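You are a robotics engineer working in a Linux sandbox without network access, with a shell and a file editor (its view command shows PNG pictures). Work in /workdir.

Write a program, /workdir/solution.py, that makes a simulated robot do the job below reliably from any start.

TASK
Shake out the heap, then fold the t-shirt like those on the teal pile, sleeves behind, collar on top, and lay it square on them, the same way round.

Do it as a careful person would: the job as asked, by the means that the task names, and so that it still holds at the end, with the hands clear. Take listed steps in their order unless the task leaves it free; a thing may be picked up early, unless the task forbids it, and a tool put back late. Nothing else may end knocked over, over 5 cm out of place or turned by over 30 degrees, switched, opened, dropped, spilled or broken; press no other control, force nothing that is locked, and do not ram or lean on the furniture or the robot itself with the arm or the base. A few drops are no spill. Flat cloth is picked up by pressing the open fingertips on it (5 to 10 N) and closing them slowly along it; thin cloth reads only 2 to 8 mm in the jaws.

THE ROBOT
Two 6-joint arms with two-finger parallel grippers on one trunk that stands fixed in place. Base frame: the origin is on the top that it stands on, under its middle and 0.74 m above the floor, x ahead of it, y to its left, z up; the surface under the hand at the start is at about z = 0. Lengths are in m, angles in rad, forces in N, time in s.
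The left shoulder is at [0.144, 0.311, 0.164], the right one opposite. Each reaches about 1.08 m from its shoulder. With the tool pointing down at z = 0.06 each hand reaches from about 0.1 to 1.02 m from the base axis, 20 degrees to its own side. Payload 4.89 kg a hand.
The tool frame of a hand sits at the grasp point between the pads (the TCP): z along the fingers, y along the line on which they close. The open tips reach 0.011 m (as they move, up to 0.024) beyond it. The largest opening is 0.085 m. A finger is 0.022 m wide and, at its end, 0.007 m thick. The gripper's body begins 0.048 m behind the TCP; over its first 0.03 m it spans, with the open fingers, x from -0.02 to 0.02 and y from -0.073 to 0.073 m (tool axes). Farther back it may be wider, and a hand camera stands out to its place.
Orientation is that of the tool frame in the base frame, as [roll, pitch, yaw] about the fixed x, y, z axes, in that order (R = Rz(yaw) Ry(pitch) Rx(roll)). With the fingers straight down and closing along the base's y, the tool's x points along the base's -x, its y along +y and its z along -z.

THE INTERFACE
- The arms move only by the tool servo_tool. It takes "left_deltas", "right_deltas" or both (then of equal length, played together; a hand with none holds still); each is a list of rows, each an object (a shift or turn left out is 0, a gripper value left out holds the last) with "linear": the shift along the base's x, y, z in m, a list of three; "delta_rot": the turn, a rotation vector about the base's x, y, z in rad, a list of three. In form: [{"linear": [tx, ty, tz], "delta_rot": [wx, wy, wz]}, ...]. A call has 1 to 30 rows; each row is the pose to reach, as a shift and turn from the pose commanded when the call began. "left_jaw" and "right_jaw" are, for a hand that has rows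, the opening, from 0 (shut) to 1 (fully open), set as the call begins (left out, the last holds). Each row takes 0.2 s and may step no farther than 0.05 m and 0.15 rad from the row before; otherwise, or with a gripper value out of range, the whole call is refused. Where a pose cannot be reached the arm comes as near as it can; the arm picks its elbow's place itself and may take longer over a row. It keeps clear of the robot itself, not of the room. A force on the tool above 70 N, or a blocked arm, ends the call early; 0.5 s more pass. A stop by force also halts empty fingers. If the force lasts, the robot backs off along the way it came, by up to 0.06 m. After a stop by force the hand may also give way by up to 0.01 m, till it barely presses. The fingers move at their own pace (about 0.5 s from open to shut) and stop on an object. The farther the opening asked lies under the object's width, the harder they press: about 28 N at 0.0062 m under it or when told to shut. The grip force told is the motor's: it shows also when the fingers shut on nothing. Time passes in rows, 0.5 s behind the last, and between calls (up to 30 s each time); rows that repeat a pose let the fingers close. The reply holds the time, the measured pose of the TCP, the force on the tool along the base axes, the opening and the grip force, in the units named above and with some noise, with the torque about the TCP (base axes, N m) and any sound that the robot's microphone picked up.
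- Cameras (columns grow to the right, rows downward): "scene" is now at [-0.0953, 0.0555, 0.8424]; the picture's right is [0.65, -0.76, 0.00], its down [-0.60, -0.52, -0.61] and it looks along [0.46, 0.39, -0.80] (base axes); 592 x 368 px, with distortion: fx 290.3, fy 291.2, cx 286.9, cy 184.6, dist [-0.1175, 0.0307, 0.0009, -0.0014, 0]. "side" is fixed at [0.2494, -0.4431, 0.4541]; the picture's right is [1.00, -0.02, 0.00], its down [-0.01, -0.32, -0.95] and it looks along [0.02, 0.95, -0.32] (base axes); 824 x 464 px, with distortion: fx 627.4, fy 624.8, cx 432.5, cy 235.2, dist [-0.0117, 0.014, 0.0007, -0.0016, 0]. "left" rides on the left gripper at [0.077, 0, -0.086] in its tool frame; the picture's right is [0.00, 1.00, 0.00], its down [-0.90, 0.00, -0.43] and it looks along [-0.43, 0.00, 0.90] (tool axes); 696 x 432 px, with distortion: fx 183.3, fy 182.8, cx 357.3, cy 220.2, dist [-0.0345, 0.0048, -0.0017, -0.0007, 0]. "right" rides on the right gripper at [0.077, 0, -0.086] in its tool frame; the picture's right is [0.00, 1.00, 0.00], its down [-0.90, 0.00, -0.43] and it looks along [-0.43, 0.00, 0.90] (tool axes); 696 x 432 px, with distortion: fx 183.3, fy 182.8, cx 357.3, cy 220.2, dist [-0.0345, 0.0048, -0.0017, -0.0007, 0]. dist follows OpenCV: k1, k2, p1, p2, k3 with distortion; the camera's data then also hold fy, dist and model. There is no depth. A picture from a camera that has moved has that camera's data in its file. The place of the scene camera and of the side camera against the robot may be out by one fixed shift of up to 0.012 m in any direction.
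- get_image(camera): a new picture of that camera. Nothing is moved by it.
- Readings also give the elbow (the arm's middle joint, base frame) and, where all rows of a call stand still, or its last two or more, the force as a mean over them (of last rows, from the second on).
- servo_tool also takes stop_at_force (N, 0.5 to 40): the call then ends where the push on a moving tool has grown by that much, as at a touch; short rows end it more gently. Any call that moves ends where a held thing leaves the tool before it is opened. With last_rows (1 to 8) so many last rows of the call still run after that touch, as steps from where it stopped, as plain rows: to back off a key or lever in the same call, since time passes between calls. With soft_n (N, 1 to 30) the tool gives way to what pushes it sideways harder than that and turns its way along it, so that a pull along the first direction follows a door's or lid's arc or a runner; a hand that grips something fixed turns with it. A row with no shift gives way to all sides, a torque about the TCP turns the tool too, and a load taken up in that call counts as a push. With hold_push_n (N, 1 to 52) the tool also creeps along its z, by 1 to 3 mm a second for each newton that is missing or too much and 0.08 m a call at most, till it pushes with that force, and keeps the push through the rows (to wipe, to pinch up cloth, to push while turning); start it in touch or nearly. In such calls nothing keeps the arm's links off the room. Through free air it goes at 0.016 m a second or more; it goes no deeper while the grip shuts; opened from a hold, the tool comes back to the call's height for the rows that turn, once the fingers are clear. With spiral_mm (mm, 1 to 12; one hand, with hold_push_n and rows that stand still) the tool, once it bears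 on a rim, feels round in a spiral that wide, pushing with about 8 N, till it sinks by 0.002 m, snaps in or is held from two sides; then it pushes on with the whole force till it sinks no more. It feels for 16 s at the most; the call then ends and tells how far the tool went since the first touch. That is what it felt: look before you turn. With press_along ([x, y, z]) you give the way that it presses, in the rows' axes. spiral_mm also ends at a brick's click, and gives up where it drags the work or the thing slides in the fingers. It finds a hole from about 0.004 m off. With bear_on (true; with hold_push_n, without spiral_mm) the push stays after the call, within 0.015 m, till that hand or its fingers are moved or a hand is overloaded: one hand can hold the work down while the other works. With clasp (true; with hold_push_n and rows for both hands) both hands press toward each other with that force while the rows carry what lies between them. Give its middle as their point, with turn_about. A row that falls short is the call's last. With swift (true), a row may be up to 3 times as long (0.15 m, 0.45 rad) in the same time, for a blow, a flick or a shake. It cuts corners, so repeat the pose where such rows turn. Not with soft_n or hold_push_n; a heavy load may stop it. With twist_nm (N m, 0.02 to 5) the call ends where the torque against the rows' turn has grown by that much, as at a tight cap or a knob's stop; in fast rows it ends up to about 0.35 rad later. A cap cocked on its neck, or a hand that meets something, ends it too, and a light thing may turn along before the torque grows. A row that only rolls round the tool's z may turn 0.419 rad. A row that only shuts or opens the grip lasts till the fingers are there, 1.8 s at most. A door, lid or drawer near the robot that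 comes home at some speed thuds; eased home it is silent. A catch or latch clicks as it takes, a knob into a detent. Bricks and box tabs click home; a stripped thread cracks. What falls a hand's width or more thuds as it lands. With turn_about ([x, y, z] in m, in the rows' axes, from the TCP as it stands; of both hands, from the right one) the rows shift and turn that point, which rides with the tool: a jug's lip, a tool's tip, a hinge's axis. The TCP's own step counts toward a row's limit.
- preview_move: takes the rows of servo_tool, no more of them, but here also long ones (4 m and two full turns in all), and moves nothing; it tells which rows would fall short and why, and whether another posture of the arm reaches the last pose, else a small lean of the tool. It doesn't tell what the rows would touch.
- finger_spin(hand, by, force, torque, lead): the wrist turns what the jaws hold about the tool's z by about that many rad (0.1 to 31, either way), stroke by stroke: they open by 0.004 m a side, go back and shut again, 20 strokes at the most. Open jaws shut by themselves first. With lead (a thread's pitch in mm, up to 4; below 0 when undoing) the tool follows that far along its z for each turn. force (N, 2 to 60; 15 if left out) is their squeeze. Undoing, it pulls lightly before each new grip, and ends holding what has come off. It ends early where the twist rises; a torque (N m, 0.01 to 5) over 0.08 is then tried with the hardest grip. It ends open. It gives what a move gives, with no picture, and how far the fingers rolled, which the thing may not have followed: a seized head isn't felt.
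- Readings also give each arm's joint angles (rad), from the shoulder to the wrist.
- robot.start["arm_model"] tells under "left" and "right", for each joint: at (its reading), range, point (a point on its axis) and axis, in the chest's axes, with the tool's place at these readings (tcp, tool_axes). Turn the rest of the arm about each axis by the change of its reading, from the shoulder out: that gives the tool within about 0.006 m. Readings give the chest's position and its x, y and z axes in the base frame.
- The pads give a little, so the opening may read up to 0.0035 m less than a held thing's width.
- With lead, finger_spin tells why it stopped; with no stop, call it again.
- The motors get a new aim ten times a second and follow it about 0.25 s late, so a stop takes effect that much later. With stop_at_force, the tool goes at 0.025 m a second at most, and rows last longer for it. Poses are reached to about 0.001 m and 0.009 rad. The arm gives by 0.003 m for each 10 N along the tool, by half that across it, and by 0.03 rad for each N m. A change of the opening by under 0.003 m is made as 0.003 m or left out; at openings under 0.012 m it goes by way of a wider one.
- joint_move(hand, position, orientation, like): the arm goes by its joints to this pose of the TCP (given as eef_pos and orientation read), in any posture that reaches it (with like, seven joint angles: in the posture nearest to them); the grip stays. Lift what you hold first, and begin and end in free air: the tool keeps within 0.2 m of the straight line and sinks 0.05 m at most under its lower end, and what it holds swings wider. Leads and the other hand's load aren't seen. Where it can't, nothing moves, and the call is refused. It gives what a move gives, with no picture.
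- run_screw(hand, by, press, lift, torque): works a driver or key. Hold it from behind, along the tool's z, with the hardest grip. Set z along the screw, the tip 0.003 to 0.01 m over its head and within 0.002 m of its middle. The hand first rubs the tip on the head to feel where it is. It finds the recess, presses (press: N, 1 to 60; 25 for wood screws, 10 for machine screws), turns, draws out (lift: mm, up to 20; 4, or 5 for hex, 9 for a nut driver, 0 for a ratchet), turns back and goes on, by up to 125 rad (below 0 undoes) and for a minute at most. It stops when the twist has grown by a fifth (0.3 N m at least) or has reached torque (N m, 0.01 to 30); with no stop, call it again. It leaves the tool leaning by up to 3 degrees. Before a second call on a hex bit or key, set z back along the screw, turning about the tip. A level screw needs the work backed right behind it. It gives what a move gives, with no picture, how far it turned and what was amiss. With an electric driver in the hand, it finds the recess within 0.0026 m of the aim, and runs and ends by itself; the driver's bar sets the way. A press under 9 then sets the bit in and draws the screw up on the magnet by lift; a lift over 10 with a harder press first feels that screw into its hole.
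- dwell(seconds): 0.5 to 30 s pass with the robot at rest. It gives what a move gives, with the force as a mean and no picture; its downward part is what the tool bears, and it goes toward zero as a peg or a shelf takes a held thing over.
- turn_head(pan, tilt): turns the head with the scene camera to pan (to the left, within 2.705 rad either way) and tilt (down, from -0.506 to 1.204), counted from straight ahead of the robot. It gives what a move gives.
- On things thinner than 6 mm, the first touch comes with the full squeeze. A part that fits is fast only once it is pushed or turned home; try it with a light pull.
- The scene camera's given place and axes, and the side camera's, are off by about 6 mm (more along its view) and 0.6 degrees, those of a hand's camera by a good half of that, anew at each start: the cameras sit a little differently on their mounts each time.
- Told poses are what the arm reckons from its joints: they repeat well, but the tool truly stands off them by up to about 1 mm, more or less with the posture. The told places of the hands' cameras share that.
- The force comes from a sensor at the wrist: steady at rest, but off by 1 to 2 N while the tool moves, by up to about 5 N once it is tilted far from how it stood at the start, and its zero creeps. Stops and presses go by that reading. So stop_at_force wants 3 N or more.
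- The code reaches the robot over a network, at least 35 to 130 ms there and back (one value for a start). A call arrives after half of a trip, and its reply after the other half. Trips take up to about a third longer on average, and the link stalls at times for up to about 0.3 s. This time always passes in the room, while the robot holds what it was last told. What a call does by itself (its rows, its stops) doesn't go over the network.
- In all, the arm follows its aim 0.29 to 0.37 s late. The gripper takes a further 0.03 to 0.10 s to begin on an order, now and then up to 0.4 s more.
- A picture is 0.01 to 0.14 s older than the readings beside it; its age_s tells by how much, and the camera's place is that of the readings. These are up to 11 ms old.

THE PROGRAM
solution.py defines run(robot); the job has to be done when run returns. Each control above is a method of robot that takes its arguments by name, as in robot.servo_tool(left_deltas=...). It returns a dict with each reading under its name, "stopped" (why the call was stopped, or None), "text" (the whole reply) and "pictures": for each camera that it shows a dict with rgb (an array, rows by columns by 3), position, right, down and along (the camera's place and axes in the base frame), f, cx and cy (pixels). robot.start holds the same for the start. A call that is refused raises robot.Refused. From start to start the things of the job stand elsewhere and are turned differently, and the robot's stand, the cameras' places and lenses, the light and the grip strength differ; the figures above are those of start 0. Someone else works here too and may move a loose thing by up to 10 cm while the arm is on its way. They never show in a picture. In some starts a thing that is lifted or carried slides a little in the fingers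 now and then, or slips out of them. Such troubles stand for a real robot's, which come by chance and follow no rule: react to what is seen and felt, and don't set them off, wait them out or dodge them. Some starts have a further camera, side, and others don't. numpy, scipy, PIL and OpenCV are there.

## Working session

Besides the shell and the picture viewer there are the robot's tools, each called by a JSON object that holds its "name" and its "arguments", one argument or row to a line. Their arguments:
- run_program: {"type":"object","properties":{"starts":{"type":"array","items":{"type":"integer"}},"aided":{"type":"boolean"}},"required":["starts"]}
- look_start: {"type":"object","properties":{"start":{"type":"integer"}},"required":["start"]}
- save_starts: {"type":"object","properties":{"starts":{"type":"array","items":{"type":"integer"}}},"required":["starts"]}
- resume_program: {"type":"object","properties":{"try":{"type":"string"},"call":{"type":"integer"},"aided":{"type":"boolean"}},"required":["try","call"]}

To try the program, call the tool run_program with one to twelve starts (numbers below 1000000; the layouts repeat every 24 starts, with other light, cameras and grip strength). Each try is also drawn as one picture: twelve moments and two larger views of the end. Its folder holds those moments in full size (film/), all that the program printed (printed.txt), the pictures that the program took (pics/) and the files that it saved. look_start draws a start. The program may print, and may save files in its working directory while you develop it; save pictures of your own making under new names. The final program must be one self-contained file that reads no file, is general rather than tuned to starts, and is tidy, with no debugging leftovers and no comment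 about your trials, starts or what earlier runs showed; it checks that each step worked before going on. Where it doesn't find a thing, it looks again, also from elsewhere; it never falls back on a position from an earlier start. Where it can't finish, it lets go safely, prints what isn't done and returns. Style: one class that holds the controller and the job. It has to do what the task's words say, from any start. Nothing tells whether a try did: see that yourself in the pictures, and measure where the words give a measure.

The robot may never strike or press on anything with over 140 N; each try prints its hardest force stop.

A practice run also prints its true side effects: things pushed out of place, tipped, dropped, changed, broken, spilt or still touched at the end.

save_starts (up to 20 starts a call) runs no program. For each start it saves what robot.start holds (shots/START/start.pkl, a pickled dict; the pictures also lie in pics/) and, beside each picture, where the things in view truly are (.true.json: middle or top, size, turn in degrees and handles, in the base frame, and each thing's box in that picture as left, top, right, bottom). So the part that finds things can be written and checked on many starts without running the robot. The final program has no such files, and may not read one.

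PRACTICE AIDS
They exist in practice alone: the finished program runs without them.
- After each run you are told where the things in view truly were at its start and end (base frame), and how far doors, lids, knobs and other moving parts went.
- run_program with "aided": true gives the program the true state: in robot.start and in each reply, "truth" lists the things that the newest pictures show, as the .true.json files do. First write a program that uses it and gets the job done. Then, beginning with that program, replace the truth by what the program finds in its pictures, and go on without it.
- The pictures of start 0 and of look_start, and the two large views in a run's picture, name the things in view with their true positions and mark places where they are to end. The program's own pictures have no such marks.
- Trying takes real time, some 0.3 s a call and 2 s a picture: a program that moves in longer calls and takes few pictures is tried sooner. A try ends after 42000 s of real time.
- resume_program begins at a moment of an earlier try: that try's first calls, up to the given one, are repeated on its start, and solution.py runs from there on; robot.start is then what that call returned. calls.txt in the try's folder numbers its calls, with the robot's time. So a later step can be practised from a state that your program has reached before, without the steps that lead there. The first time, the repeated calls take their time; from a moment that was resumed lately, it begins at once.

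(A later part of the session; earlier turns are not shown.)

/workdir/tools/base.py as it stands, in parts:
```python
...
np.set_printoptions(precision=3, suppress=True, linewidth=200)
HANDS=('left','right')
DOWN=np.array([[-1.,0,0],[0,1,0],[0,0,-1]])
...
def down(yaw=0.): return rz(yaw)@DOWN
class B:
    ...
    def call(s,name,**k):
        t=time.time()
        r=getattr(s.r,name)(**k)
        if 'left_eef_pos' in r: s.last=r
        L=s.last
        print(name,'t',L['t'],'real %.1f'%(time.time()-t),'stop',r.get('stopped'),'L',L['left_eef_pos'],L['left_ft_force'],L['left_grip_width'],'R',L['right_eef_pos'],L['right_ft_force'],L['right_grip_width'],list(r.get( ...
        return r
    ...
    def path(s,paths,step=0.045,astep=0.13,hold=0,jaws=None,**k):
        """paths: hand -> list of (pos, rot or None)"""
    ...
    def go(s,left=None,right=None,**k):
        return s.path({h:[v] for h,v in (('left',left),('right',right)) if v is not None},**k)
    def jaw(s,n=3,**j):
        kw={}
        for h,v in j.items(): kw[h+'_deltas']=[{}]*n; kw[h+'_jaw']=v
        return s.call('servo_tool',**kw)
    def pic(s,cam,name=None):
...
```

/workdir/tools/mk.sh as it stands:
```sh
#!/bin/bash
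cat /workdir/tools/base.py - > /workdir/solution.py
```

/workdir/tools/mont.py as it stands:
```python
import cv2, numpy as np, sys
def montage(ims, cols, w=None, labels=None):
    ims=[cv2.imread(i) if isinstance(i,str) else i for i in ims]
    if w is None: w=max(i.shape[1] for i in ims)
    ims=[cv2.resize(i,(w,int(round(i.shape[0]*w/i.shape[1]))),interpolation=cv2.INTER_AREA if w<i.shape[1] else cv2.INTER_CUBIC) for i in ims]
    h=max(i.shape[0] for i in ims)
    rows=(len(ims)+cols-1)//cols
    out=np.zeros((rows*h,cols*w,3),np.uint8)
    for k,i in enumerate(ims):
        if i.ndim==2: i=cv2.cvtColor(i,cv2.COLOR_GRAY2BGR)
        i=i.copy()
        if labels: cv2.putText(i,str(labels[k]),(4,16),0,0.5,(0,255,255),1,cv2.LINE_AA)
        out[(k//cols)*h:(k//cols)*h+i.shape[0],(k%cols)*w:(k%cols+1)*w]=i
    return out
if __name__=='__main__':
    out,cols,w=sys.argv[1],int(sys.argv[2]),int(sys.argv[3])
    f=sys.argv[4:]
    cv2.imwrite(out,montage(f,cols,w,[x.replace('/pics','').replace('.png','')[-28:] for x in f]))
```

View /workdir/runs/005_start21/film.png

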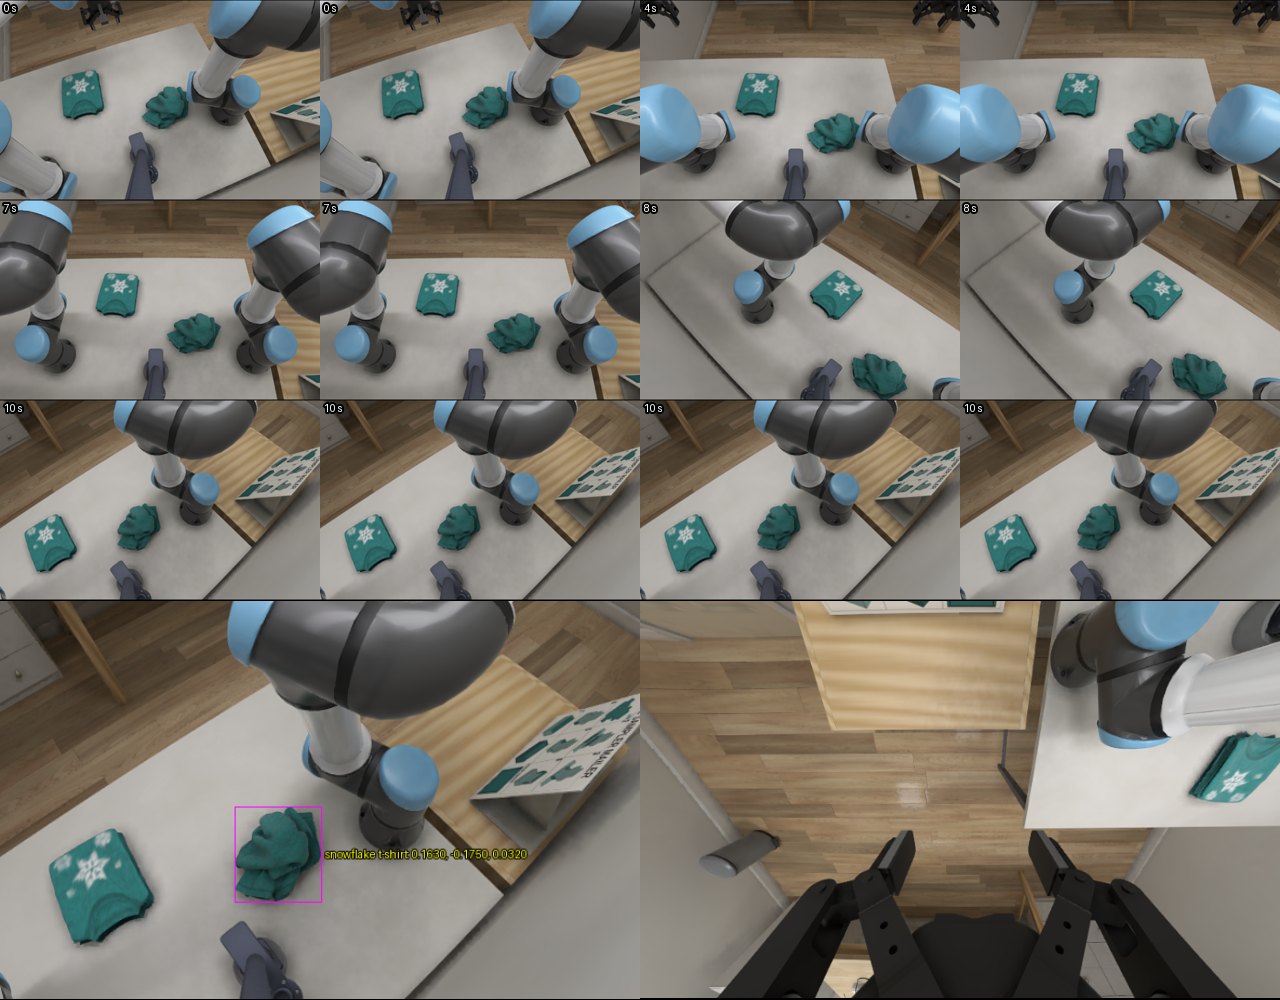

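```bash
cd /workdir; python3 - <<'E'
s=open('tools/base.py').read()
s=s.replace("HANDS=('left'","_log=open('log.txt','a')\nimport builtins\ndef print(*a): builtins.print(*a,file=_log,flush=True)\nHANDS=('left'")
open('tools/base.py','w').write(s)
E
tools/mk.sh <<'E'
def run(robot):
    b=B(robot)
    b.go(left=([0.42,0.45,0.42],down()),right=([0.42,-0.45,0.42],down()))
    for pan in (-0.9,0.,0.9):
        b.call('turn_head',pan=pan,tilt=1.1); b.pic('scene')
    b.pic('left'); b.pic('right')
E
```

```text
(no output)
```

{"name": "run_program", "arguments": {
  "starts": [0,1,2,3,4,5,6,7,8,9,10,11],
  "aided": true
}}

```text
start 0: the program ran to its end; ended at 9 s after 9 calls; force stops 0; side effects: none; picture: runs/006_start0/film.png
truly, at the start (base frame, m): snowflake t-shirt middle [0.263, 0.258, 0.032], its own corners (two of the hem, then the upper outer ends) [[0.184, 0.251, 0.001], [0.256, 0.262, 0.001], [0.316, 0.162, 0.001], [0.205, 0.333, 0.001]], the middle of its top edge [0.347, 0.239, 0.005], 21% lying open; mailer leaflet middle [0.569, 0.83, 0.113], turned -90.0 degrees
truly, at the end (base frame, m): snowflake t-shirt middle [0.263, 0.258, 0.032], its own corners (two of the hem, then the upper outer ends) [[0.184, 0.251, 0.001], [0.256, 0.262, 0.001], [0.316, 0.162, 0.001], [0.205, 0.333, 0.001]], the middle of its top edge [0.347, 0.239, 0.005], 21% lying open

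start 1: the program ran to its end; ended at 9 s after 9 calls; force stops 0; side effects: none; picture: runs/006_start1/film.png
truly, at the start (base frame, m): snowflake t-shirt middle [0.269, 0.269, 0.032], its own corners (two of the hem, then the upper outer ends) [[0.191, 0.254, 0.001], [0.262, 0.271, 0.001], [0.33, 0.177, 0.001], [0.205, 0.338, 0.001]], the middle of its top edge [0.355, 0.256, 0.005], 21% lying open; mailer leaflet middle [0.569, 0.83, 0.113], turned -90.0 degrees
truly, at the end (base frame, m): snowflake t-shirt middle [0.269, 0.269, 0.032], its own corners (two of the hem, then the upper outer ends) [[0.191, 0.254, 0.001], [0.262, 0.271, 0.001], [0.33, 0.177, 0.001], [0.205, 0.338, 0.001]], the middle of its top edge [0.355, 0.256, 0.005], 21% lying open

start 2: the program ran to its end; ended at 9 s after 9 calls; force stops 0; side effects: none; picture: runs/006_start2/film.png
truly, at the start (base frame, m): snowflake t-shirt middle [0.294, 0.233, 0.032], its own corners (two of the hem, then the upper outer ends) [[0.22, 0.261, 0.001], [0.29, 0.239, 0.001], [0.3, 0.123, 0.001], [0.275, 0.326, 0.001]], the middle of its top edge [0.362, 0.179, 0.005], 21% lying open; mailer leaflet middle [0.619, 0.88, 0.113], turned -90.0 degrees
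truly, at the end (base frame, m): snowflake t-shirt middle [0.294, 0.233, 0.032], its own corners (two of the hem, then the upper outer ends) [[0.22, 0.261, 0.001], [0.29, 0.239, 0.001], [0.3, 0.123, 0.001], [0.275, 0.326, 0.001]], the middle of its top edge [0.362, 0.179, 0.005], 21% lying open

start 3: the program ran to its end; ended at 8 s after 9 calls; force stops 0; side effects: none; picture: runs/006_start3/film.png
truly, at the start (base frame, m): snowflake t-shirt middle [0.278, -0.302, 0.032], its own corners (two of the hem, then the upper outer ends) [[0.353, -0.33, 0.001], [0.283, -0.308, 0.001], [0.273, -0.192, 0.001], [0.297, -0.395, 0.001]], the middle of its top edge [0.211, -0.247, 0.005], 20% lying open; folded teal t-shirt middle [0.386, 0.198, 0.031], turned 81.0 degrees; folded teal t-shirt middle [0.379, 0.205, 0.01], turned 80.0 degrees
truly, at the end (base frame, m): snowflake t-shirt middle [0.278, -0.302, 0.032], its own corners (two of the hem, then the upper outer ends) [[0.353, -0.33, 0.001], [0.283, -0.308, 0.001], [0.273, -0.192, 0.001], [0.297, -0.395, 0.001]], the middle of its top edge [0.211, -0.247, 0.005], 20% lying open

start 4: the program ran to its end; ended at 9 s after 9 calls; force stops 0; side effects: none; picture: runs/006_start4/film.png
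truly, at the start (base frame, m): snowflake t-shirt middle [0.305, 0.615, 0.032], its own corners (two of the hem, then the upper outer ends) [[0.234, 0.579, 0.001], [0.297, 0.615, 0.001], [0.39, 0.544, 0.001], [0.224, 0.663, 0.001]], the middle of its top edge [0.391, 0.628, 0.005], 21% lying open
truly, at the end (base frame, m): snowflake t-shirt middle [0.305, 0.615, 0.032], its own corners (two of the hem, then the upper outer ends) [[0.234, 0.579, 0.001], [0.297, 0.615, 0.001], [0.39, 0.544, 0.001], [0.224, 0.663, 0.001]], the middle of its top edge [0.391, 0.628, 0.005], 21% lying open

start 5: the program ran to its end; ended at 8 s after 9 calls; force stops 0; side effects: none; picture: runs/006_start5/film.png
truly, at the start (base frame, m): snowflake t-shirt middle [0.477, -0.385, 0.032], its own corners (two of the hem, then the upper outer ends) [[0.529, -0.324, 0.002], [0.484, -0.382, 0.001], [0.372, -0.351, 0.001], [0.571, -0.399, 0.001]], the middle of its top edge [0.402, -0.429, 0.005], 21% lying open; folded teal t-shirt middle [0.327, 0.027, 0.031], turned 124.0 degrees; folded teal t-shirt middle [0.319, 0.026, 0.01], turned 123.0 degrees
truly, at the end (base frame, m): snowflake t-shirt middle [0.477, -0.385, 0.032], its own corners (two of the hem, then the upper outer ends) [[0.529, -0.324, 0.002], [0.484, -0.382, 0.001], [0.372, -0.351, 0.001], [0.571, -0.399, 0.001]], the middle of its top edge [0.402, -0.429, 0.005], 21% lying open

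start 6: the program ran to its end; ended at 9 s after 9 calls; force stops 0; side effects: none; picture: runs/006_start6/film.png
truly, at the start (base frame, m): snowflake t-shirt middle [0.256, 0.256, 0.032], its own corners (two of the hem, then the upper outer ends) [[0.184, 0.222, 0.001], [0.249, 0.256, 0.001], [0.339, 0.182, 0.001], [0.177, 0.307, 0.001]], the middle of its top edge [0.343, 0.266, 0.005], 20% lying open; mailer leaflet middle [0.569, 0.83, 0.113], turned -90.0 degrees
truly, at the end (base frame, m): snowflake t-shirt middle [0.256, 0.256, 0.032], its own corners (two of the hem, then the upper outer ends) [[0.184, 0.222, 0.001], [0.249, 0.256, 0.001], [0.339, 0.182, 0.001], [0.177, 0.307, 0.001]], the middle of its top edge [0.343, 0.266, 0.005], 20% lying open

start 7: the program ran to its end; ended at 9 s after 9 calls; force stops 0; side effects: none; picture: runs/006_start7/film.png
truly, at the start (base frame, m): snowflake t-shirt middle [0.233, 0.229, 0.032], its own corners (two of the hem, then the upper outer ends) [[0.155, 0.245, 0.001], [0.228, 0.234, 0.001], [0.256, 0.121, 0.001], [0.199, 0.318, 0.001]], the middle of its top edge [0.309, 0.186, 0.005], 21% lying open
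truly, at the end (base frame, m): snowflake t-shirt middle [0.233, 0.229, 0.032], its own corners (two of the hem, then the upper outer ends) [[0.155, 0.245, 0.001], [0.228, 0.234, 0.001], [0.256, 0.121, 0.001], [0.199, 0.318, 0.001]], the middle of its top edge [0.309, 0.186, 0.005], 21% lying open

start 8: the program ran to its end; ended at 9 s after 9 calls; force stops 0; side effects: none; picture: runs/006_start8/film.png
truly, at the start (base frame, m): snowflake t-shirt middle [0.211, 0.247, 0.032], its own corners (two of the hem, then the upper outer ends) [[0.139, 0.214, 0.001], [0.204, 0.248, 0.001], [0.293, 0.173, 0.001], [0.132, 0.298, 0.001]], the middle of its top edge [0.298, 0.256, 0.005], 21% lying open
truly, at the end (base frame, m): snowflake t-shirt middle [0.211, 0.247, 0.032], its own corners (two of the hem, then the upper outer ends) [[0.139, 0.214, 0.001], [0.204, 0.248, 0.001], [0.293, 0.173, 0.001], [0.132, 0.298, 0.001]], the middle of its top edge [0.298, 0.256, 0.005], 21% lying open

start 9: the program ran to its end; ended at 8 s after 9 calls; force stops 0; side effects: none; picture: runs/006_start9/film.png
truly, at the start (base frame, m): snowflake t-shirt middle [0.182, -0.235, 0.031], its own corners (two of the hem, then the upper outer ends) [[0.261, -0.229, 0.001], [0.189, -0.238, 0.001], [0.132, -0.136, 0.001], [0.238, -0.311, 0.001]], the middle of its top edge [0.098, -0.212, 0.005], 20% lying open; folded teal t-shirt middle [0.38, 0.118, 0.031], turned 91.0 degrees; folded teal t-shirt middle [0.372, 0.116, 0.01], turned 90.0 degrees
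truly, at the end (base frame, m): snowflake t-shirt middle [0.182, -0.235, 0.031], its own corners (two of the hem, then the upper outer ends) [[0.261, -0.229, 0.001], [0.189, -0.238, 0.001], [0.132, -0.136, 0.001], [0.238, -0.311, 0.001]], the middle of its top edge [0.098, -0.212, 0.005], 20% lying open

start 10: the program ran to its end; ended at 9 s after 9 calls; force stops 0; side effects: none; picture: runs/006_start10/film.png
truly, at the start (base frame, m): snowflake t-shirt middle [0.307, 0.222, 0.032], its own corners (two of the hem, then the upper outer ends) [[0.229, 0.207, 0.001], [0.3, 0.224, 0.001], [0.369, 0.13, 0.001], [0.242, 0.291, 0.001]], the middle of its top edge [0.393, 0.21, 0.005], 21% lying open; mailer leaflet middle [0.619, 0.88, 0.113], turned -90.0 degrees
truly, at the end (base frame, m): snowflake t-shirt middle [0.307, 0.222, 0.032], its own corners (two of the hem, then the upper outer ends) [[0.229, 0.207, 0.001], [0.3, 0.224, 0.001], [0.369, 0.13, 0.001], [0.242, 0.291, 0.001]], the middle of its top edge [0.393, 0.21, 0.005], 21% lying open

start 11: the program ran to its end; ended at 9 s after 9 calls; force stops 0; side effects: none; picture: runs/006_start11/film.png
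truly, at the start (base frame, m): snowflake t-shirt middle [0.319, 0.317, 0.032], its own corners (two of the hem, then the upper outer ends) [[0.242, 0.296, 0.001], [0.312, 0.319, 0.001], [0.387, 0.23, 0.001], [0.25, 0.381, 0.001]], the middle of its top edge [0.406, 0.311, 0.005], 20% lying open
truly, at the end (base frame, m): snowflake t-shirt middle [0.319, 0.317, 0.032], its own corners (two of the hem, then the upper outer ends) [[0.242, 0.296, 0.001], [0.312, 0.319, 0.001], [0.387, 0.23, 0.001], [0.25, 0.381, 0.001]], the middle of its top edge [0.406, 0.311, 0.005], 20% lying open
```

{"name": "run_program", "arguments": {
  "starts": [12,13,14,15,16,17,18,19,20,21,22,23],
  "aided": true
}}

```text
start 12: the program ran to its end; ended at 9 s after 9 calls; force stops 0; side effects: none; picture: runs/007_start12/film.png
truly, at the start (base frame, m): snowflake t-shirt middle [0.321, 0.225, 0.032], its own corners (two of the hem, then the upper outer ends) [[0.242, 0.224, 0.001], [0.315, 0.229, 0.001], [0.366, 0.124, 0.001], [0.27, 0.305, 0.001]], the middle of its top edge [0.404, 0.198, 0.005], 21% lying open
truly, at the end (base frame, m): snowflake t-shirt middle [0.321, 0.225, 0.032], its own corners (two of the hem, then the upper outer ends) [[0.242, 0.224, 0.001], [0.315, 0.229, 0.001], [0.366, 0.124, 0.001], [0.27, 0.305, 0.001]], the middle of its top edge [0.404, 0.198, 0.005], 21% lying open

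start 13: the program ran to its end; ended at 8 s after 9 calls; force stops 0; side effects: none; picture: runs/007_start13/film.png
truly, at the start (base frame, m): snowflake t-shirt middle [0.231, -0.241, 0.032], its own corners (two of the hem, then the upper outer ends) [[0.305, -0.271, 0.001], [0.236, -0.247, 0.001], [0.228, -0.131, 0.001], [0.249, -0.334, 0.001]], the middle of its top edge [0.165, -0.185, 0.005], 21% lying open; folded teal t-shirt middle [0.416, 0.19, 0.031], turned 87.0 degrees; folded teal t-shirt middle [0.408, 0.192, 0.01], turned 85.0 degrees
truly, at the end (base frame, m): snowflake t-shirt middle [0.231, -0.241, 0.032], its own corners (two of the hem, then the upper outer ends) [[0.305, -0.271, 0.001], [0.236, -0.247, 0.001], [0.228, -0.131, 0.001], [0.249, -0.334, 0.001]], the middle of its top edge [0.165, -0.185, 0.005], 21% lying open

start 14: the program ran to its end; ended at 9 s after 9 calls; force stops 0; side effects: none; picture: runs/007_start14/film.png
truly, at the start (base frame, m): snowflake t-shirt middle [0.285, 0.287, 0.032], its own corners (two of the hem, then the upper outer ends) [[0.206, 0.28, 0.001], [0.278, 0.291, 0.001], [0.337, 0.191, 0.001], [0.227, 0.362, 0.001]], the middle of its top edge [0.369, 0.267, 0.005], 20% lying open; mailer leaflet middle [0.569, 0.83, 0.113], turned -90.0 degrees
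truly, at the end (base frame, m): snowflake t-shirt middle [0.285, 0.287, 0.032], its own corners (two of the hem, then the upper outer ends) [[0.206, 0.28, 0.001], [0.278, 0.291, 0.001], [0.337, 0.191, 0.001], [0.227, 0.362, 0.001]], the middle of its top edge [0.369, 0.267, 0.005], 20% lying open

start 15: the program ran to its end; ended at 9 s after 9 calls; force stops 0; side effects: none; picture: runs/007_start15/film.png
truly, at the start (base frame, m): snowflake t-shirt middle [0.516, -0.359, 0.032], its own corners (two of the hem, then the upper outer ends) [[0.583, -0.317, 0.002], [0.524, -0.359, 0.001], [0.425, -0.298, 0.001], [0.602, -0.399, 0.001]], the middle of its top edge [0.432, -0.381, 0.005], 21% lying open; folded teal t-shirt middle [0.278, 0.037, 0.031], turned 158.0 degrees; folded teal t-shirt middle [0.276, 0.031, 0.01], turned 157.0 degrees
truly, at the end (base frame, m): snowflake t-shirt middle [0.516, -0.359, 0.032], its own corners (two of the hem, then the upper outer ends) [[0.583, -0.317, 0.002], [0.524, -0.359, 0.001], [0.425, -0.298, 0.001], [0.602, -0.399, 0.001]], the middle of its top edge [0.432, -0.381, 0.005], 21% lying open

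start 16: the program ran to its end; ended at 8 s after 9 calls; force stops 0; side effects: none; picture: runs/007_start16/film.png
truly, at the start (base frame, m): snowflake t-shirt middle [0.252, -0.312, 0.032], its own corners (two of the hem, then the upper outer ends) [[0.328, -0.289, 0.001], [0.26, -0.314, 0.001], [0.181, -0.228, 0.001], [0.324, -0.374, 0.001]], the middle of its top edge [0.165, -0.309, 0.005], 20% lying open; folded teal t-shirt middle [0.377, 0.182, 0.031], turned 75.0 degrees; folded teal t-shirt middle [0.371, 0.185, 0.01], turned 74.0 degrees
truly, at the end (base frame, m): snowflake t-shirt middle [0.252, -0.312, 0.032], its own corners (two of the hem, then the upper outer ends) [[0.328, -0.289, 0.001], [0.26, -0.314, 0.001], [0.181, -0.228, 0.001], [0.324, -0.374, 0.001]], the middle of its top edge [0.165, -0.309, 0.005], 20% lying open

start 17: the program ran to its end; ended at 9 s after 9 calls; force stops 0; side effects: none; picture: runs/007_start17/film.png
truly, at the start (base frame, m): snowflake t-shirt middle [0.28, 0.212, 0.032], its own corners (two of the hem, then the upper outer ends) [[0.203, 0.23, 0.001], [0.275, 0.217, 0.001], [0.3, 0.104, 0.001], [0.249, 0.301, 0.001]], the middle of its top edge [0.355, 0.166, 0.005], 21% lying open
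truly, at the end (base frame, m): snowflake t-shirt middle [0.28, 0.212, 0.032], its own corners (two of the hem, then the upper outer ends) [[0.203, 0.23, 0.001], [0.275, 0.217, 0.001], [0.3, 0.104, 0.001], [0.249, 0.301, 0.001]], the middle of its top edge [0.355, 0.166, 0.005], 21% lying open

start 18: the program ran to its end; ended at 9 s after 9 calls; force stops 0; side effects: none; picture: runs/007_start18/film.png
truly, at the start (base frame, m): snowflake t-shirt middle [0.253, 0.173, 0.032], its own corners (two of the hem, then the upper outer ends) [[0.175, 0.164, 0.001], [0.246, 0.177, 0.001], [0.308, 0.078, 0.001], [0.194, 0.247, 0.001]], the middle of its top edge [0.339, 0.155, 0.005], 21% lying open; mailer leaflet middle [0.569, 0.83, 0.113], turned -90.0 degrees
truly, at the end (base frame, m): snowflake t-shirt middle [0.253, 0.173, 0.032], its own corners (two of the hem, then the upper outer ends) [[0.175, 0.164, 0.001], [0.246, 0.177, 0.001], [0.308, 0.078, 0.001], [0.194, 0.247, 0.001]], the middle of its top edge [0.339, 0.155, 0.005], 21% lying open

start 19: the program ran to its end; ended at 10 s after 9 calls; force stops 0; side effects: none; picture: runs/007_start19/film.png
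truly, at the start (base frame, m): snowflake t-shirt middle [0.285, 0.266, 0.032], its own corners (two of the hem, then the upper outer ends) [[0.205, 0.267, 0.001], [0.278, 0.27, 0.001], [0.327, 0.164, 0.001], [0.235, 0.347, 0.001]], the middle of its top edge [0.367, 0.237, 0.005], 21% lying open
truly, at the end (base frame, m): snowflake t-shirt middle [0.285, 0.266, 0.032], its own corners (two of the hem, then the upper outer ends) [[0.205, 0.267, 0.001], [0.278, 0.27, 0.001], [0.327, 0.164, 0.001], [0.235, 0.347, 0.001]], the middle of its top edge [0.367, 0.237, 0.005], 21% lying open

start 20: the program ran to its end; ended at 9 s after 9 calls; force stops 0; side effects: none; picture: runs/007_start20/film.png
truly, at the start (base frame, m): snowflake t-shirt middle [0.339, 0.298, 0.032], its own corners (two of the hem, then the upper outer ends) [[0.26, 0.29, 0.001], [0.333, 0.301, 0.001], [0.393, 0.201, 0.001], [0.281, 0.372, 0.001]], the middle of its top edge [0.424, 0.278, 0.005], 21% lying open; mailer leaflet middle [0.618, 0.88, 0.113], turned -90.0 degrees
truly, at the end (base frame, m): snowflake t-shirt middle [0.339, 0.298, 0.032], its own corners (two of the hem, then the upper outer ends) [[0.26, 0.29, 0.001], [0.333, 0.301, 0.001], [0.393, 0.201, 0.001], [0.281, 0.372, 0.001]], the middle of its top edge [0.424, 0.278, 0.005], 21% lying open

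start 21: the program ran to its end; ended at 8 s after 9 calls; force stops 0; side effects: none; picture: runs/007_start21/film.png
truly, at the start (base frame, m): snowflake t-shirt middle [0.163, -0.175, 0.032], its own corners (two of the hem, then the upper outer ends) [[0.239, -0.198, 0.001], [0.168, -0.18, 0.001], [0.152, -0.065, 0.001], [0.187, -0.266, 0.001]], the middle of its top edge [0.092, -0.124, 0.005], 21% lying open; folded teal t-shirt middle [0.353, 0.182, 0.031], turned 84.0 degrees; folded teal t-shirt middle [0.346, 0.186, 0.01], turned 83.0 degrees
truly, at the end (base frame, m): snowflake t-shirt middle [0.163, -0.175, 0.032], its own corners (two of the hem, then the upper outer ends) [[0.239, -0.198, 0.001], [0.168, -0.18, 0.001], [0.152, -0.065, 0.001], [0.187, -0.266, 0.001]], the middle of its top edge [0.092, -0.124, 0.005], 21% lying open

start 22: the program ran to its end; ended at 8 s after 9 calls; force stops 0; side effects: none; picture: runs/007_start22/film.png
truly, at the start (base frame, m): snowflake t-shirt middle [0.155, -0.236, 0.031], its own corners (two of the hem, then the upper outer ends) [[0.23, -0.213, 0.001], [0.161, -0.237, 0.001], [0.084, -0.149, 0.001], [0.225, -0.298, 0.001]], the middle of its top edge [0.067, -0.231, 0.005], 20% lying open; folded teal t-shirt middle [0.388, 0.197, 0.031], turned 73.0 degrees; folded teal t-shirt middle [0.382, 0.199, 0.01], turned 71.0 degrees
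truly, at the end (base frame, m): snowflake t-shirt middle [0.155, -0.235, 0.031], its own corners (two of the hem, then the upper outer ends) [[0.23, -0.213, 0.001], [0.161, -0.237, 0.001], [0.084, -0.149, 0.001], [0.225, -0.298, 0.001]], the middle of its top edge [0.067, -0.231, 0.005], 20% lying open

start 23: the program ran to its end; ended at 8 s after 9 calls; force stops 0; side effects: none; picture: runs/007_start23/film.png
truly, at the start (base frame, m): snowflake t-shirt middle [0.26, -0.327, 0.032], its own corners (two of the hem, then the upper outer ends) [[0.337, -0.347, 0.001], [0.266, -0.332, 0.001], [0.243, -0.218, 0.001], [0.29, -0.417, 0.001]], the middle of its top edge [0.187, -0.28, 0.005], 21% lying open; folded teal t-shirt middle [0.354, 0.112, 0.031], turned 102.0 degrees; folded teal t-shirt middle [0.346, 0.103, 0.01], turned 101.0 degrees
truly, at the end (base frame, m): snowflake t-shirt middle [0.26, -0.327, 0.032], its own corners (two of the hem, then the upper outer ends) [[0.337, -0.347, 0.001], [0.266, -0.332, 0.001], [0.243, -0.218, 0.001], [0.29, -0.417, 0.001]], the middle of its top edge [0.187, -0.28, 0.005], 21% lying open
```

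```bash
cd /workdir; cat > tools/cam.py <<'E'
import numpy as np, cv2, pickle
def project(p,P):
    d=np.asarray(P,float)-p['position']
    z=d@p['along']; zz=np.maximum(z,1e-3)
    x=d@p['right']/zz; y=d@p['down']/zz
    k1,k2,p1,p2,k3=p['dist']; r2=x*x+y*y
    g=1+k1*r2+k2*r2*r2
    u=p['f']*(x*g+2*p1*x*y+p2*(r2+2*x*x))+p['cx']; v=p['fy']*(y*g+p1*(r2+2*y*y)+2*p2*x*y)+p['cy']
    bad=(z<1e-2)|(r2>6)
    return np.where(bad,-1e4,u),np.where(bad,-1e4,v)
def ortho(p,z=0.,x=(-0.4,1.0),y=(-1.1,1.1),res=0.005):
    X,Y=np.meshgrid(np.arange(x[1],x[0],-res),np.arange(y[1],y[0],-res),indexing='ij')
    u,v=project(p,np.stack([X,Y,X*0+z],-1))
    im=cv2.remap(p['rgb'],u.astype('f4'),v.astype('f4'),cv2.INTER_CUBIC)
    h,w=p['rgb'].shape[:2]
    return im,(u>=0)&(u<w-1)&(v>=0)&(v<h-1)
def load(f): return pickle.load(open(f,'rb'))
E
cat > /tmp/t.py <<'E'
import sys; sys.path.insert(0,'tools')
from cam import *; from mont import montage
ims=[]
for i in range(24):
    d=f"runs/00{6+i//12}_start{i}/"
    out=None
    for k in (0,2,1):
        p,_=load(d+f'0{k}_scene.pkl'); im,ok=ortho(p)
        out=im if out is None else np.where(ok[...,None],im,out)
    out=np.clip(out[...,::-1]*(150/np.percentile(out,80)),0,255).astype('u1').copy()
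    for x in np.arange(-0.2,1,0.2):
        for y in np.arange(-1,1.1,0.2): cv2.circle(out,(int((1.1-y)/0.005),int((1-x)/0.005)),1,(0,0,255),-1)
    ims.append(out)
cv2.imwrite('view/a.png',montage(ims,4,440,list(range(24))))
E
python3 /tmp/t.py
```

```text
(no output)
```

View /workdir/view/a.png

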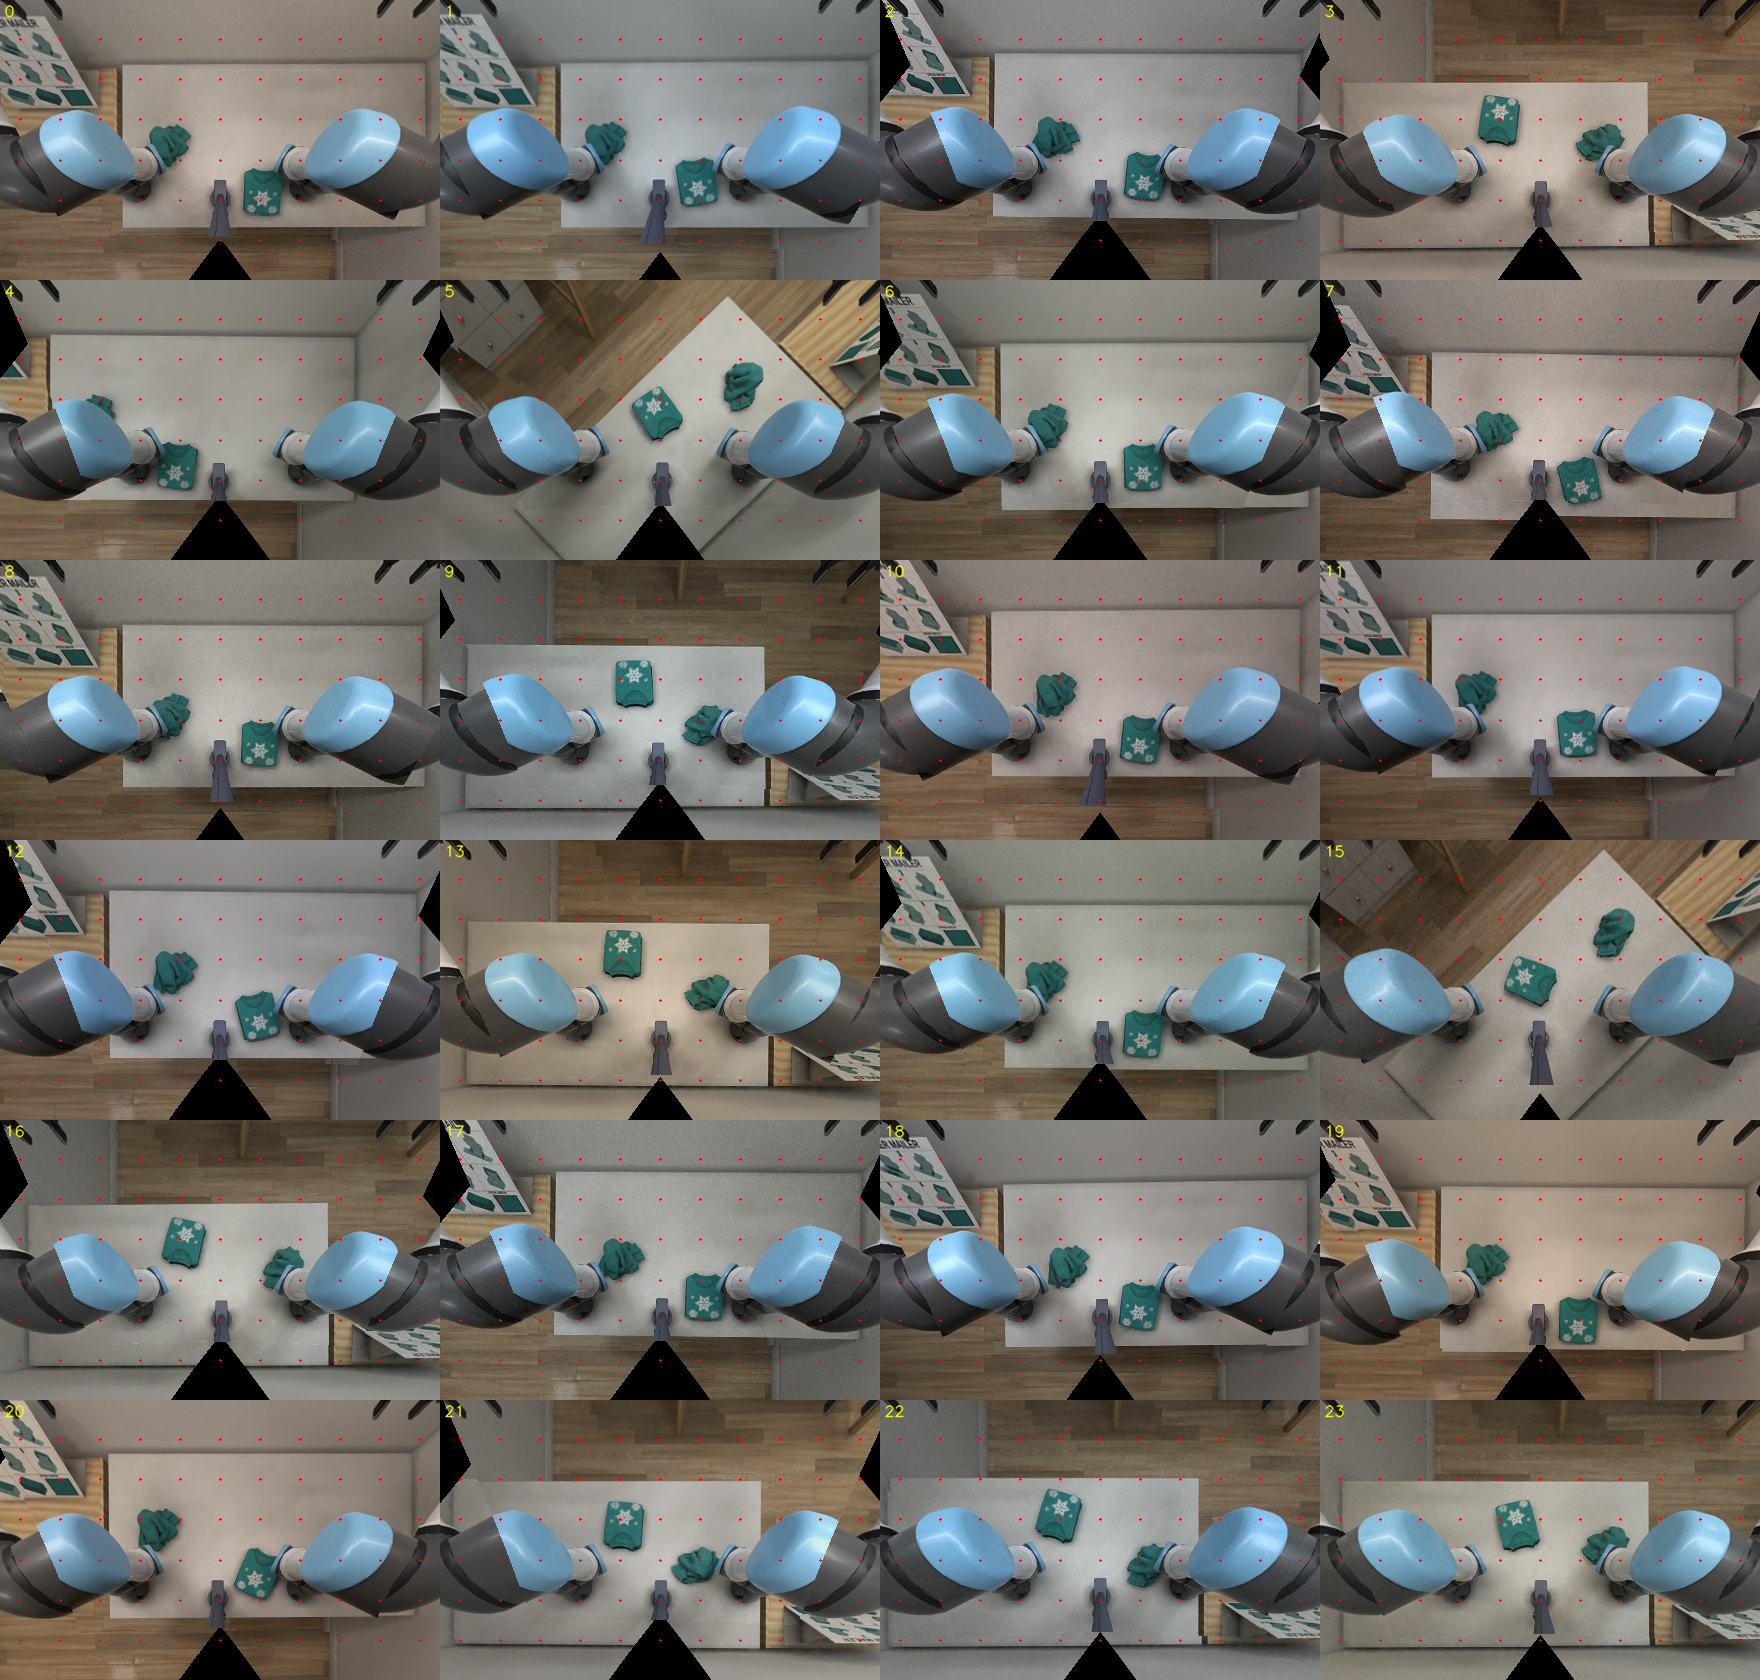

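```bash
cd /workdir; tools/mk.sh <<'E'
def run(robot):
    b=B(robot)
    b.call('turn_head',pan=0.0,tilt=0.9)
    b.go(left=([0.33,0.30,0.2],down()),right=([0.42,-0.45,0.42],down()))
    b.pic('left')
    b.go(left=([0.33,0.30,0.085],down()))
    b.pic('side'); b.pic('left')
    b.jaw(left=0.0,n=5)
    b.pic('left')
    b.go(left=([0.33,0.30,0.3],down()))
    b.pic('side')
    b.go(left=([0.42,0.05,0.62],down()),hold=5)
    b.pic('side'); b.pic('scene'); b.pic('right'); b.pic('left')
    b.call('dwell',seconds=1.0)
E
```

```text
(no output)
```

{"name": "run_program", "arguments": {
  "starts": [20],
  "aided": true
}}

```text
start 20: the program ran to its end; ended at 20 s after 16 calls; force stops 0; side effects: snow tee is still touched; picture: runs/008_start20/film.png
truly, at the start (base frame, m): snowflake t-shirt middle [0.339, 0.298, 0.032], its own corners (two of the hem, then the upper outer ends) [[0.26, 0.29, 0.001], [0.333, 0.301, 0.001], [0.393, 0.201, 0.001], [0.281, 0.372, 0.001]], the middle of its top edge [0.424, 0.278, 0.005], 21% lying open; mailer leaflet middle [0.618, 0.88, 0.113], turned -90.0 degrees
truly, at the end (base frame, m): snowflake t-shirt middle [0.415, 0.058, 0.493], its own corners (two of the hem, then the upper outer ends) [[0.357, 0.016, 0.46], [0.396, 0.039, 0.49], [0.495, 0.074, 0.347], [0.347, 0.05, 0.371]], the middle of its top edge [0.431, 0.081, 0.383], 12% lying open
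```

```bash
cd /workdir; cat > tools/last.sh <<'E'
#!/bin/bash
# montage of pictures of the latest run: last.sh cols width [glob]
d=$(ls -d /workdir/runs/* | tail -1); cd $d
python3 /workdir/tools/mont.py /workdir/view/a.png $1 $2 $(ls pics/${3:-*}.png | grep -v '/000_')
echo $d
E
chmod +x tools/last.sh; tools/last.sh 3 600; cat $(ls -d runs/* | tail -1)/log.txt | cut -c1-330
```

```text
/workdir/runs/008_start20
turn_head t 1.5 real 0.9 stop None L [0.4274, 0.5753, 0.3249] [-0.4, 0.0, 0.2] 0.0851 R [0.3884, 0.0033, 0.348] [0.0, -0.1, 0.0] 0.0851 []
servo_tool t 4.4 real 1.9 stop None L [0.3299, 0.2997, 0.2003] [-0.3, 0.6, -0.3] 0.0851 R [0.4201, -0.4501, 0.4196] [0.1, 0.5, 0.0] 0.0851 []
pic 00_left real 0.6
     {'centre': [0.339, 0.298, 0.032], 'corners': [[0.236, 0.344, 0.004], [0.392, 0.182, 0.008], [0.441, 0.258, 0.002], [0.264, 0.394, 0.003]], 'top_z': 0.111, 'own_corners': [[0.26, 0.29, 0.001], [0.333, 0.301, 0.001], [0.393, 0.201, 0.001], [0.281, 0.372, 0.001]], 'lies_open': 0.21, 'neck': [0.424, 0.278, 0.005]}
servo_tool t 5.8 real 3.8 stop None L [0.3292, 0.3001, 0.0848] [0.1, 0.9, 0.7] 0.0851 R [0.4203, -0.4502, 0.4197] [0.1, 0.8, -0.1] 0.0851 []
pic 01_side real 1.3
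     {'centre': [0.339, 0.299, 0.03], 'corners': [[0.236, 0.343, 0.004], [0.393, 0.182, 0.008], [0.441, 0.258, 0.002], [0.264, 0.394, 0.003]], 'top_z': 0.104, 'own_corners': [[0.26, 0.29, 0.001], [0.333, 0.301, 0.001], [0.393, 0.201, 0.001], [0.281, 0.372, 0.001]], 'lies_open': 0.2, 'neck': [0.424, 0.278, 0.005]}
pic 02_left real 1.0
     {'centre': [0.339, 0.299, 0.03], 'corners': [[0.236, 0.343, 0.004], [0.393, 0.182, 0.008], [0.441, 0.268, 0.002], [0.264, 0.394, 0.003]], 'top_z': 0.104, 'own_corners': [[0.26, 0.29, 0.001], [0.333, 0.301, 0.001], [0.393, 0.201, 0.001], [0.281, 0.372, 0.001]], 'lies_open': 0.2, 'neck': [0.424, 0.278, 0.005]}
servo_tool t 12.5 real 75.0 stop None L [0.3301, 0.3, 0.0849] [0.6, 1.1, -0.5] 0.0061 R [0.4203, -0.4502, 0.4197] [-0.2, 0.7, -0.2] 0.0851 []
pic 03_left real 1.9
     {'centre': [0.339, 0.3, 0.029], 'corners': [[0.235, 0.343, 0.004], [0.393, 0.183, 0.01], [0.441, 0.267, 0.002], [0.264, 0.394, 0.003]], 'top_z': 0.103, 'own_corners': [[0.26, 0.291, 0.001], [0.333, 0.299, 0.001], [0.393, 0.201, 0.001], [0.281, 0.372, 0.001]], 'lies_open': 0.2, 'neck': [0.425, 0.278, 0.005]}
servo_tool t 14.3 real 19.2 stop None L [0.33, 0.3001, 0.3001] [-0.2, 0.8, -0.5] 0.0051 R [0.4203, -0.4501, 0.4197] [0.0, 0.8, -0.1] 0.0851 []
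pic 04_side real 1.3
     {'centre': [0.326, 0.306, 0.173], 'corners': [[0.229, 0.278, 0.132], [0.316, 0.239, 0.192], [0.428, 0.311, 0.12], [0.311, 0.389, 0.071]], 'top_z': 0.318, 'own_corners': [[0.267, 0.267, 0.14], [0.307, 0.288, 0.17], [0.41, 0.309, 0.028], [0.248, 0.312, 0.052]], 'lies_open': 0.13, 'neck': [0.345, 0.323, 0.064]}
servo_tool t 18.1 real 33.5 stop None L [0.4201, 0.0506, 0.6196] [-0.3, 1.4, -0.2] 0.0051 R [0.4203, -0.4501, 0.4197] [0.1, 0.6, 0.0] 0.0851 []
pic 05_side real 1.5
     {'centre': [0.415, 0.057, 0.493], 'corners': [[0.325, 0.016, 0.46], [0.447, 0.0, 0.493], [0.513, 0.074, 0.438], [0.392, 0.137, 0.39]], 'top_z': 0.638, 'own_corners': [[0.356, 0.016, 0.461], [0.395, 0.038, 0.49], [0.492, 0.075, 0.346], [0.345, 0.049, 0.371]], 'lies_open': 0.12, 'neck': [0.43, 0.078, 0.383]}
pic 06_scene real 1.0
     {'centre': [0.415, 0.056, 0.493], 'corners': [[0.326, 0.014, 0.46], [0.447, 0.0, 0.493], [0.513, 0.07, 0.438], [0.392, 0.134, 0.389]], 'top_z': 0.638, 'own_corners': [[0.357, 0.014, 0.461], [0.396, 0.038, 0.49], [0.493, 0.07, 0.346], [0.346, 0.046, 0.371]], 'lies_open': 0.12, 'neck': [0.429, 0.076, 0.383]}
pic 07_right real 1.2
     {'centre': [0.415, 0.055, 0.493], 'corners': [[0.327, 0.012, 0.46], [0.447, -0.001, 0.493], [0.515, 0.066, 0.439], [0.392, 0.133, 0.389]], 'top_z': 0.638, 'own_corners': [[0.358, 0.013, 0.461], [0.396, 0.037, 0.491], [0.495, 0.066, 0.346], [0.348, 0.044, 0.371]], 'lies_open': 0.12, 'neck': [0.43, 0.075, 0.383]}
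pic 08_left real 1.3
     {'centre': [0.416, 0.056, 0.493], 'corners': [[0.329, 0.012, 0.459], [0.406, -0.011, 0.513], [0.516, 0.062, 0.439], [0.392, 0.134, 0.389]], 'top_z': 0.638, 'own_corners': [[0.358, 0.013, 0.461], [0.396, 0.037, 0.49], [0.497, 0.064, 0.347], [0.349, 0.045, 0.371]], 'lies_open': 0.12, 'neck': [0.431, 0.076, 0.383]}
dwell t 20.0 real 13.0 stop None L [0.4201, 0.0505, 0.6196] [0.1, 1.3, -0.2] 0.0051 R [0.4203, -0.4501, 0.4197] [-0.1, 0.7, -0.1] 0.0851 []
```

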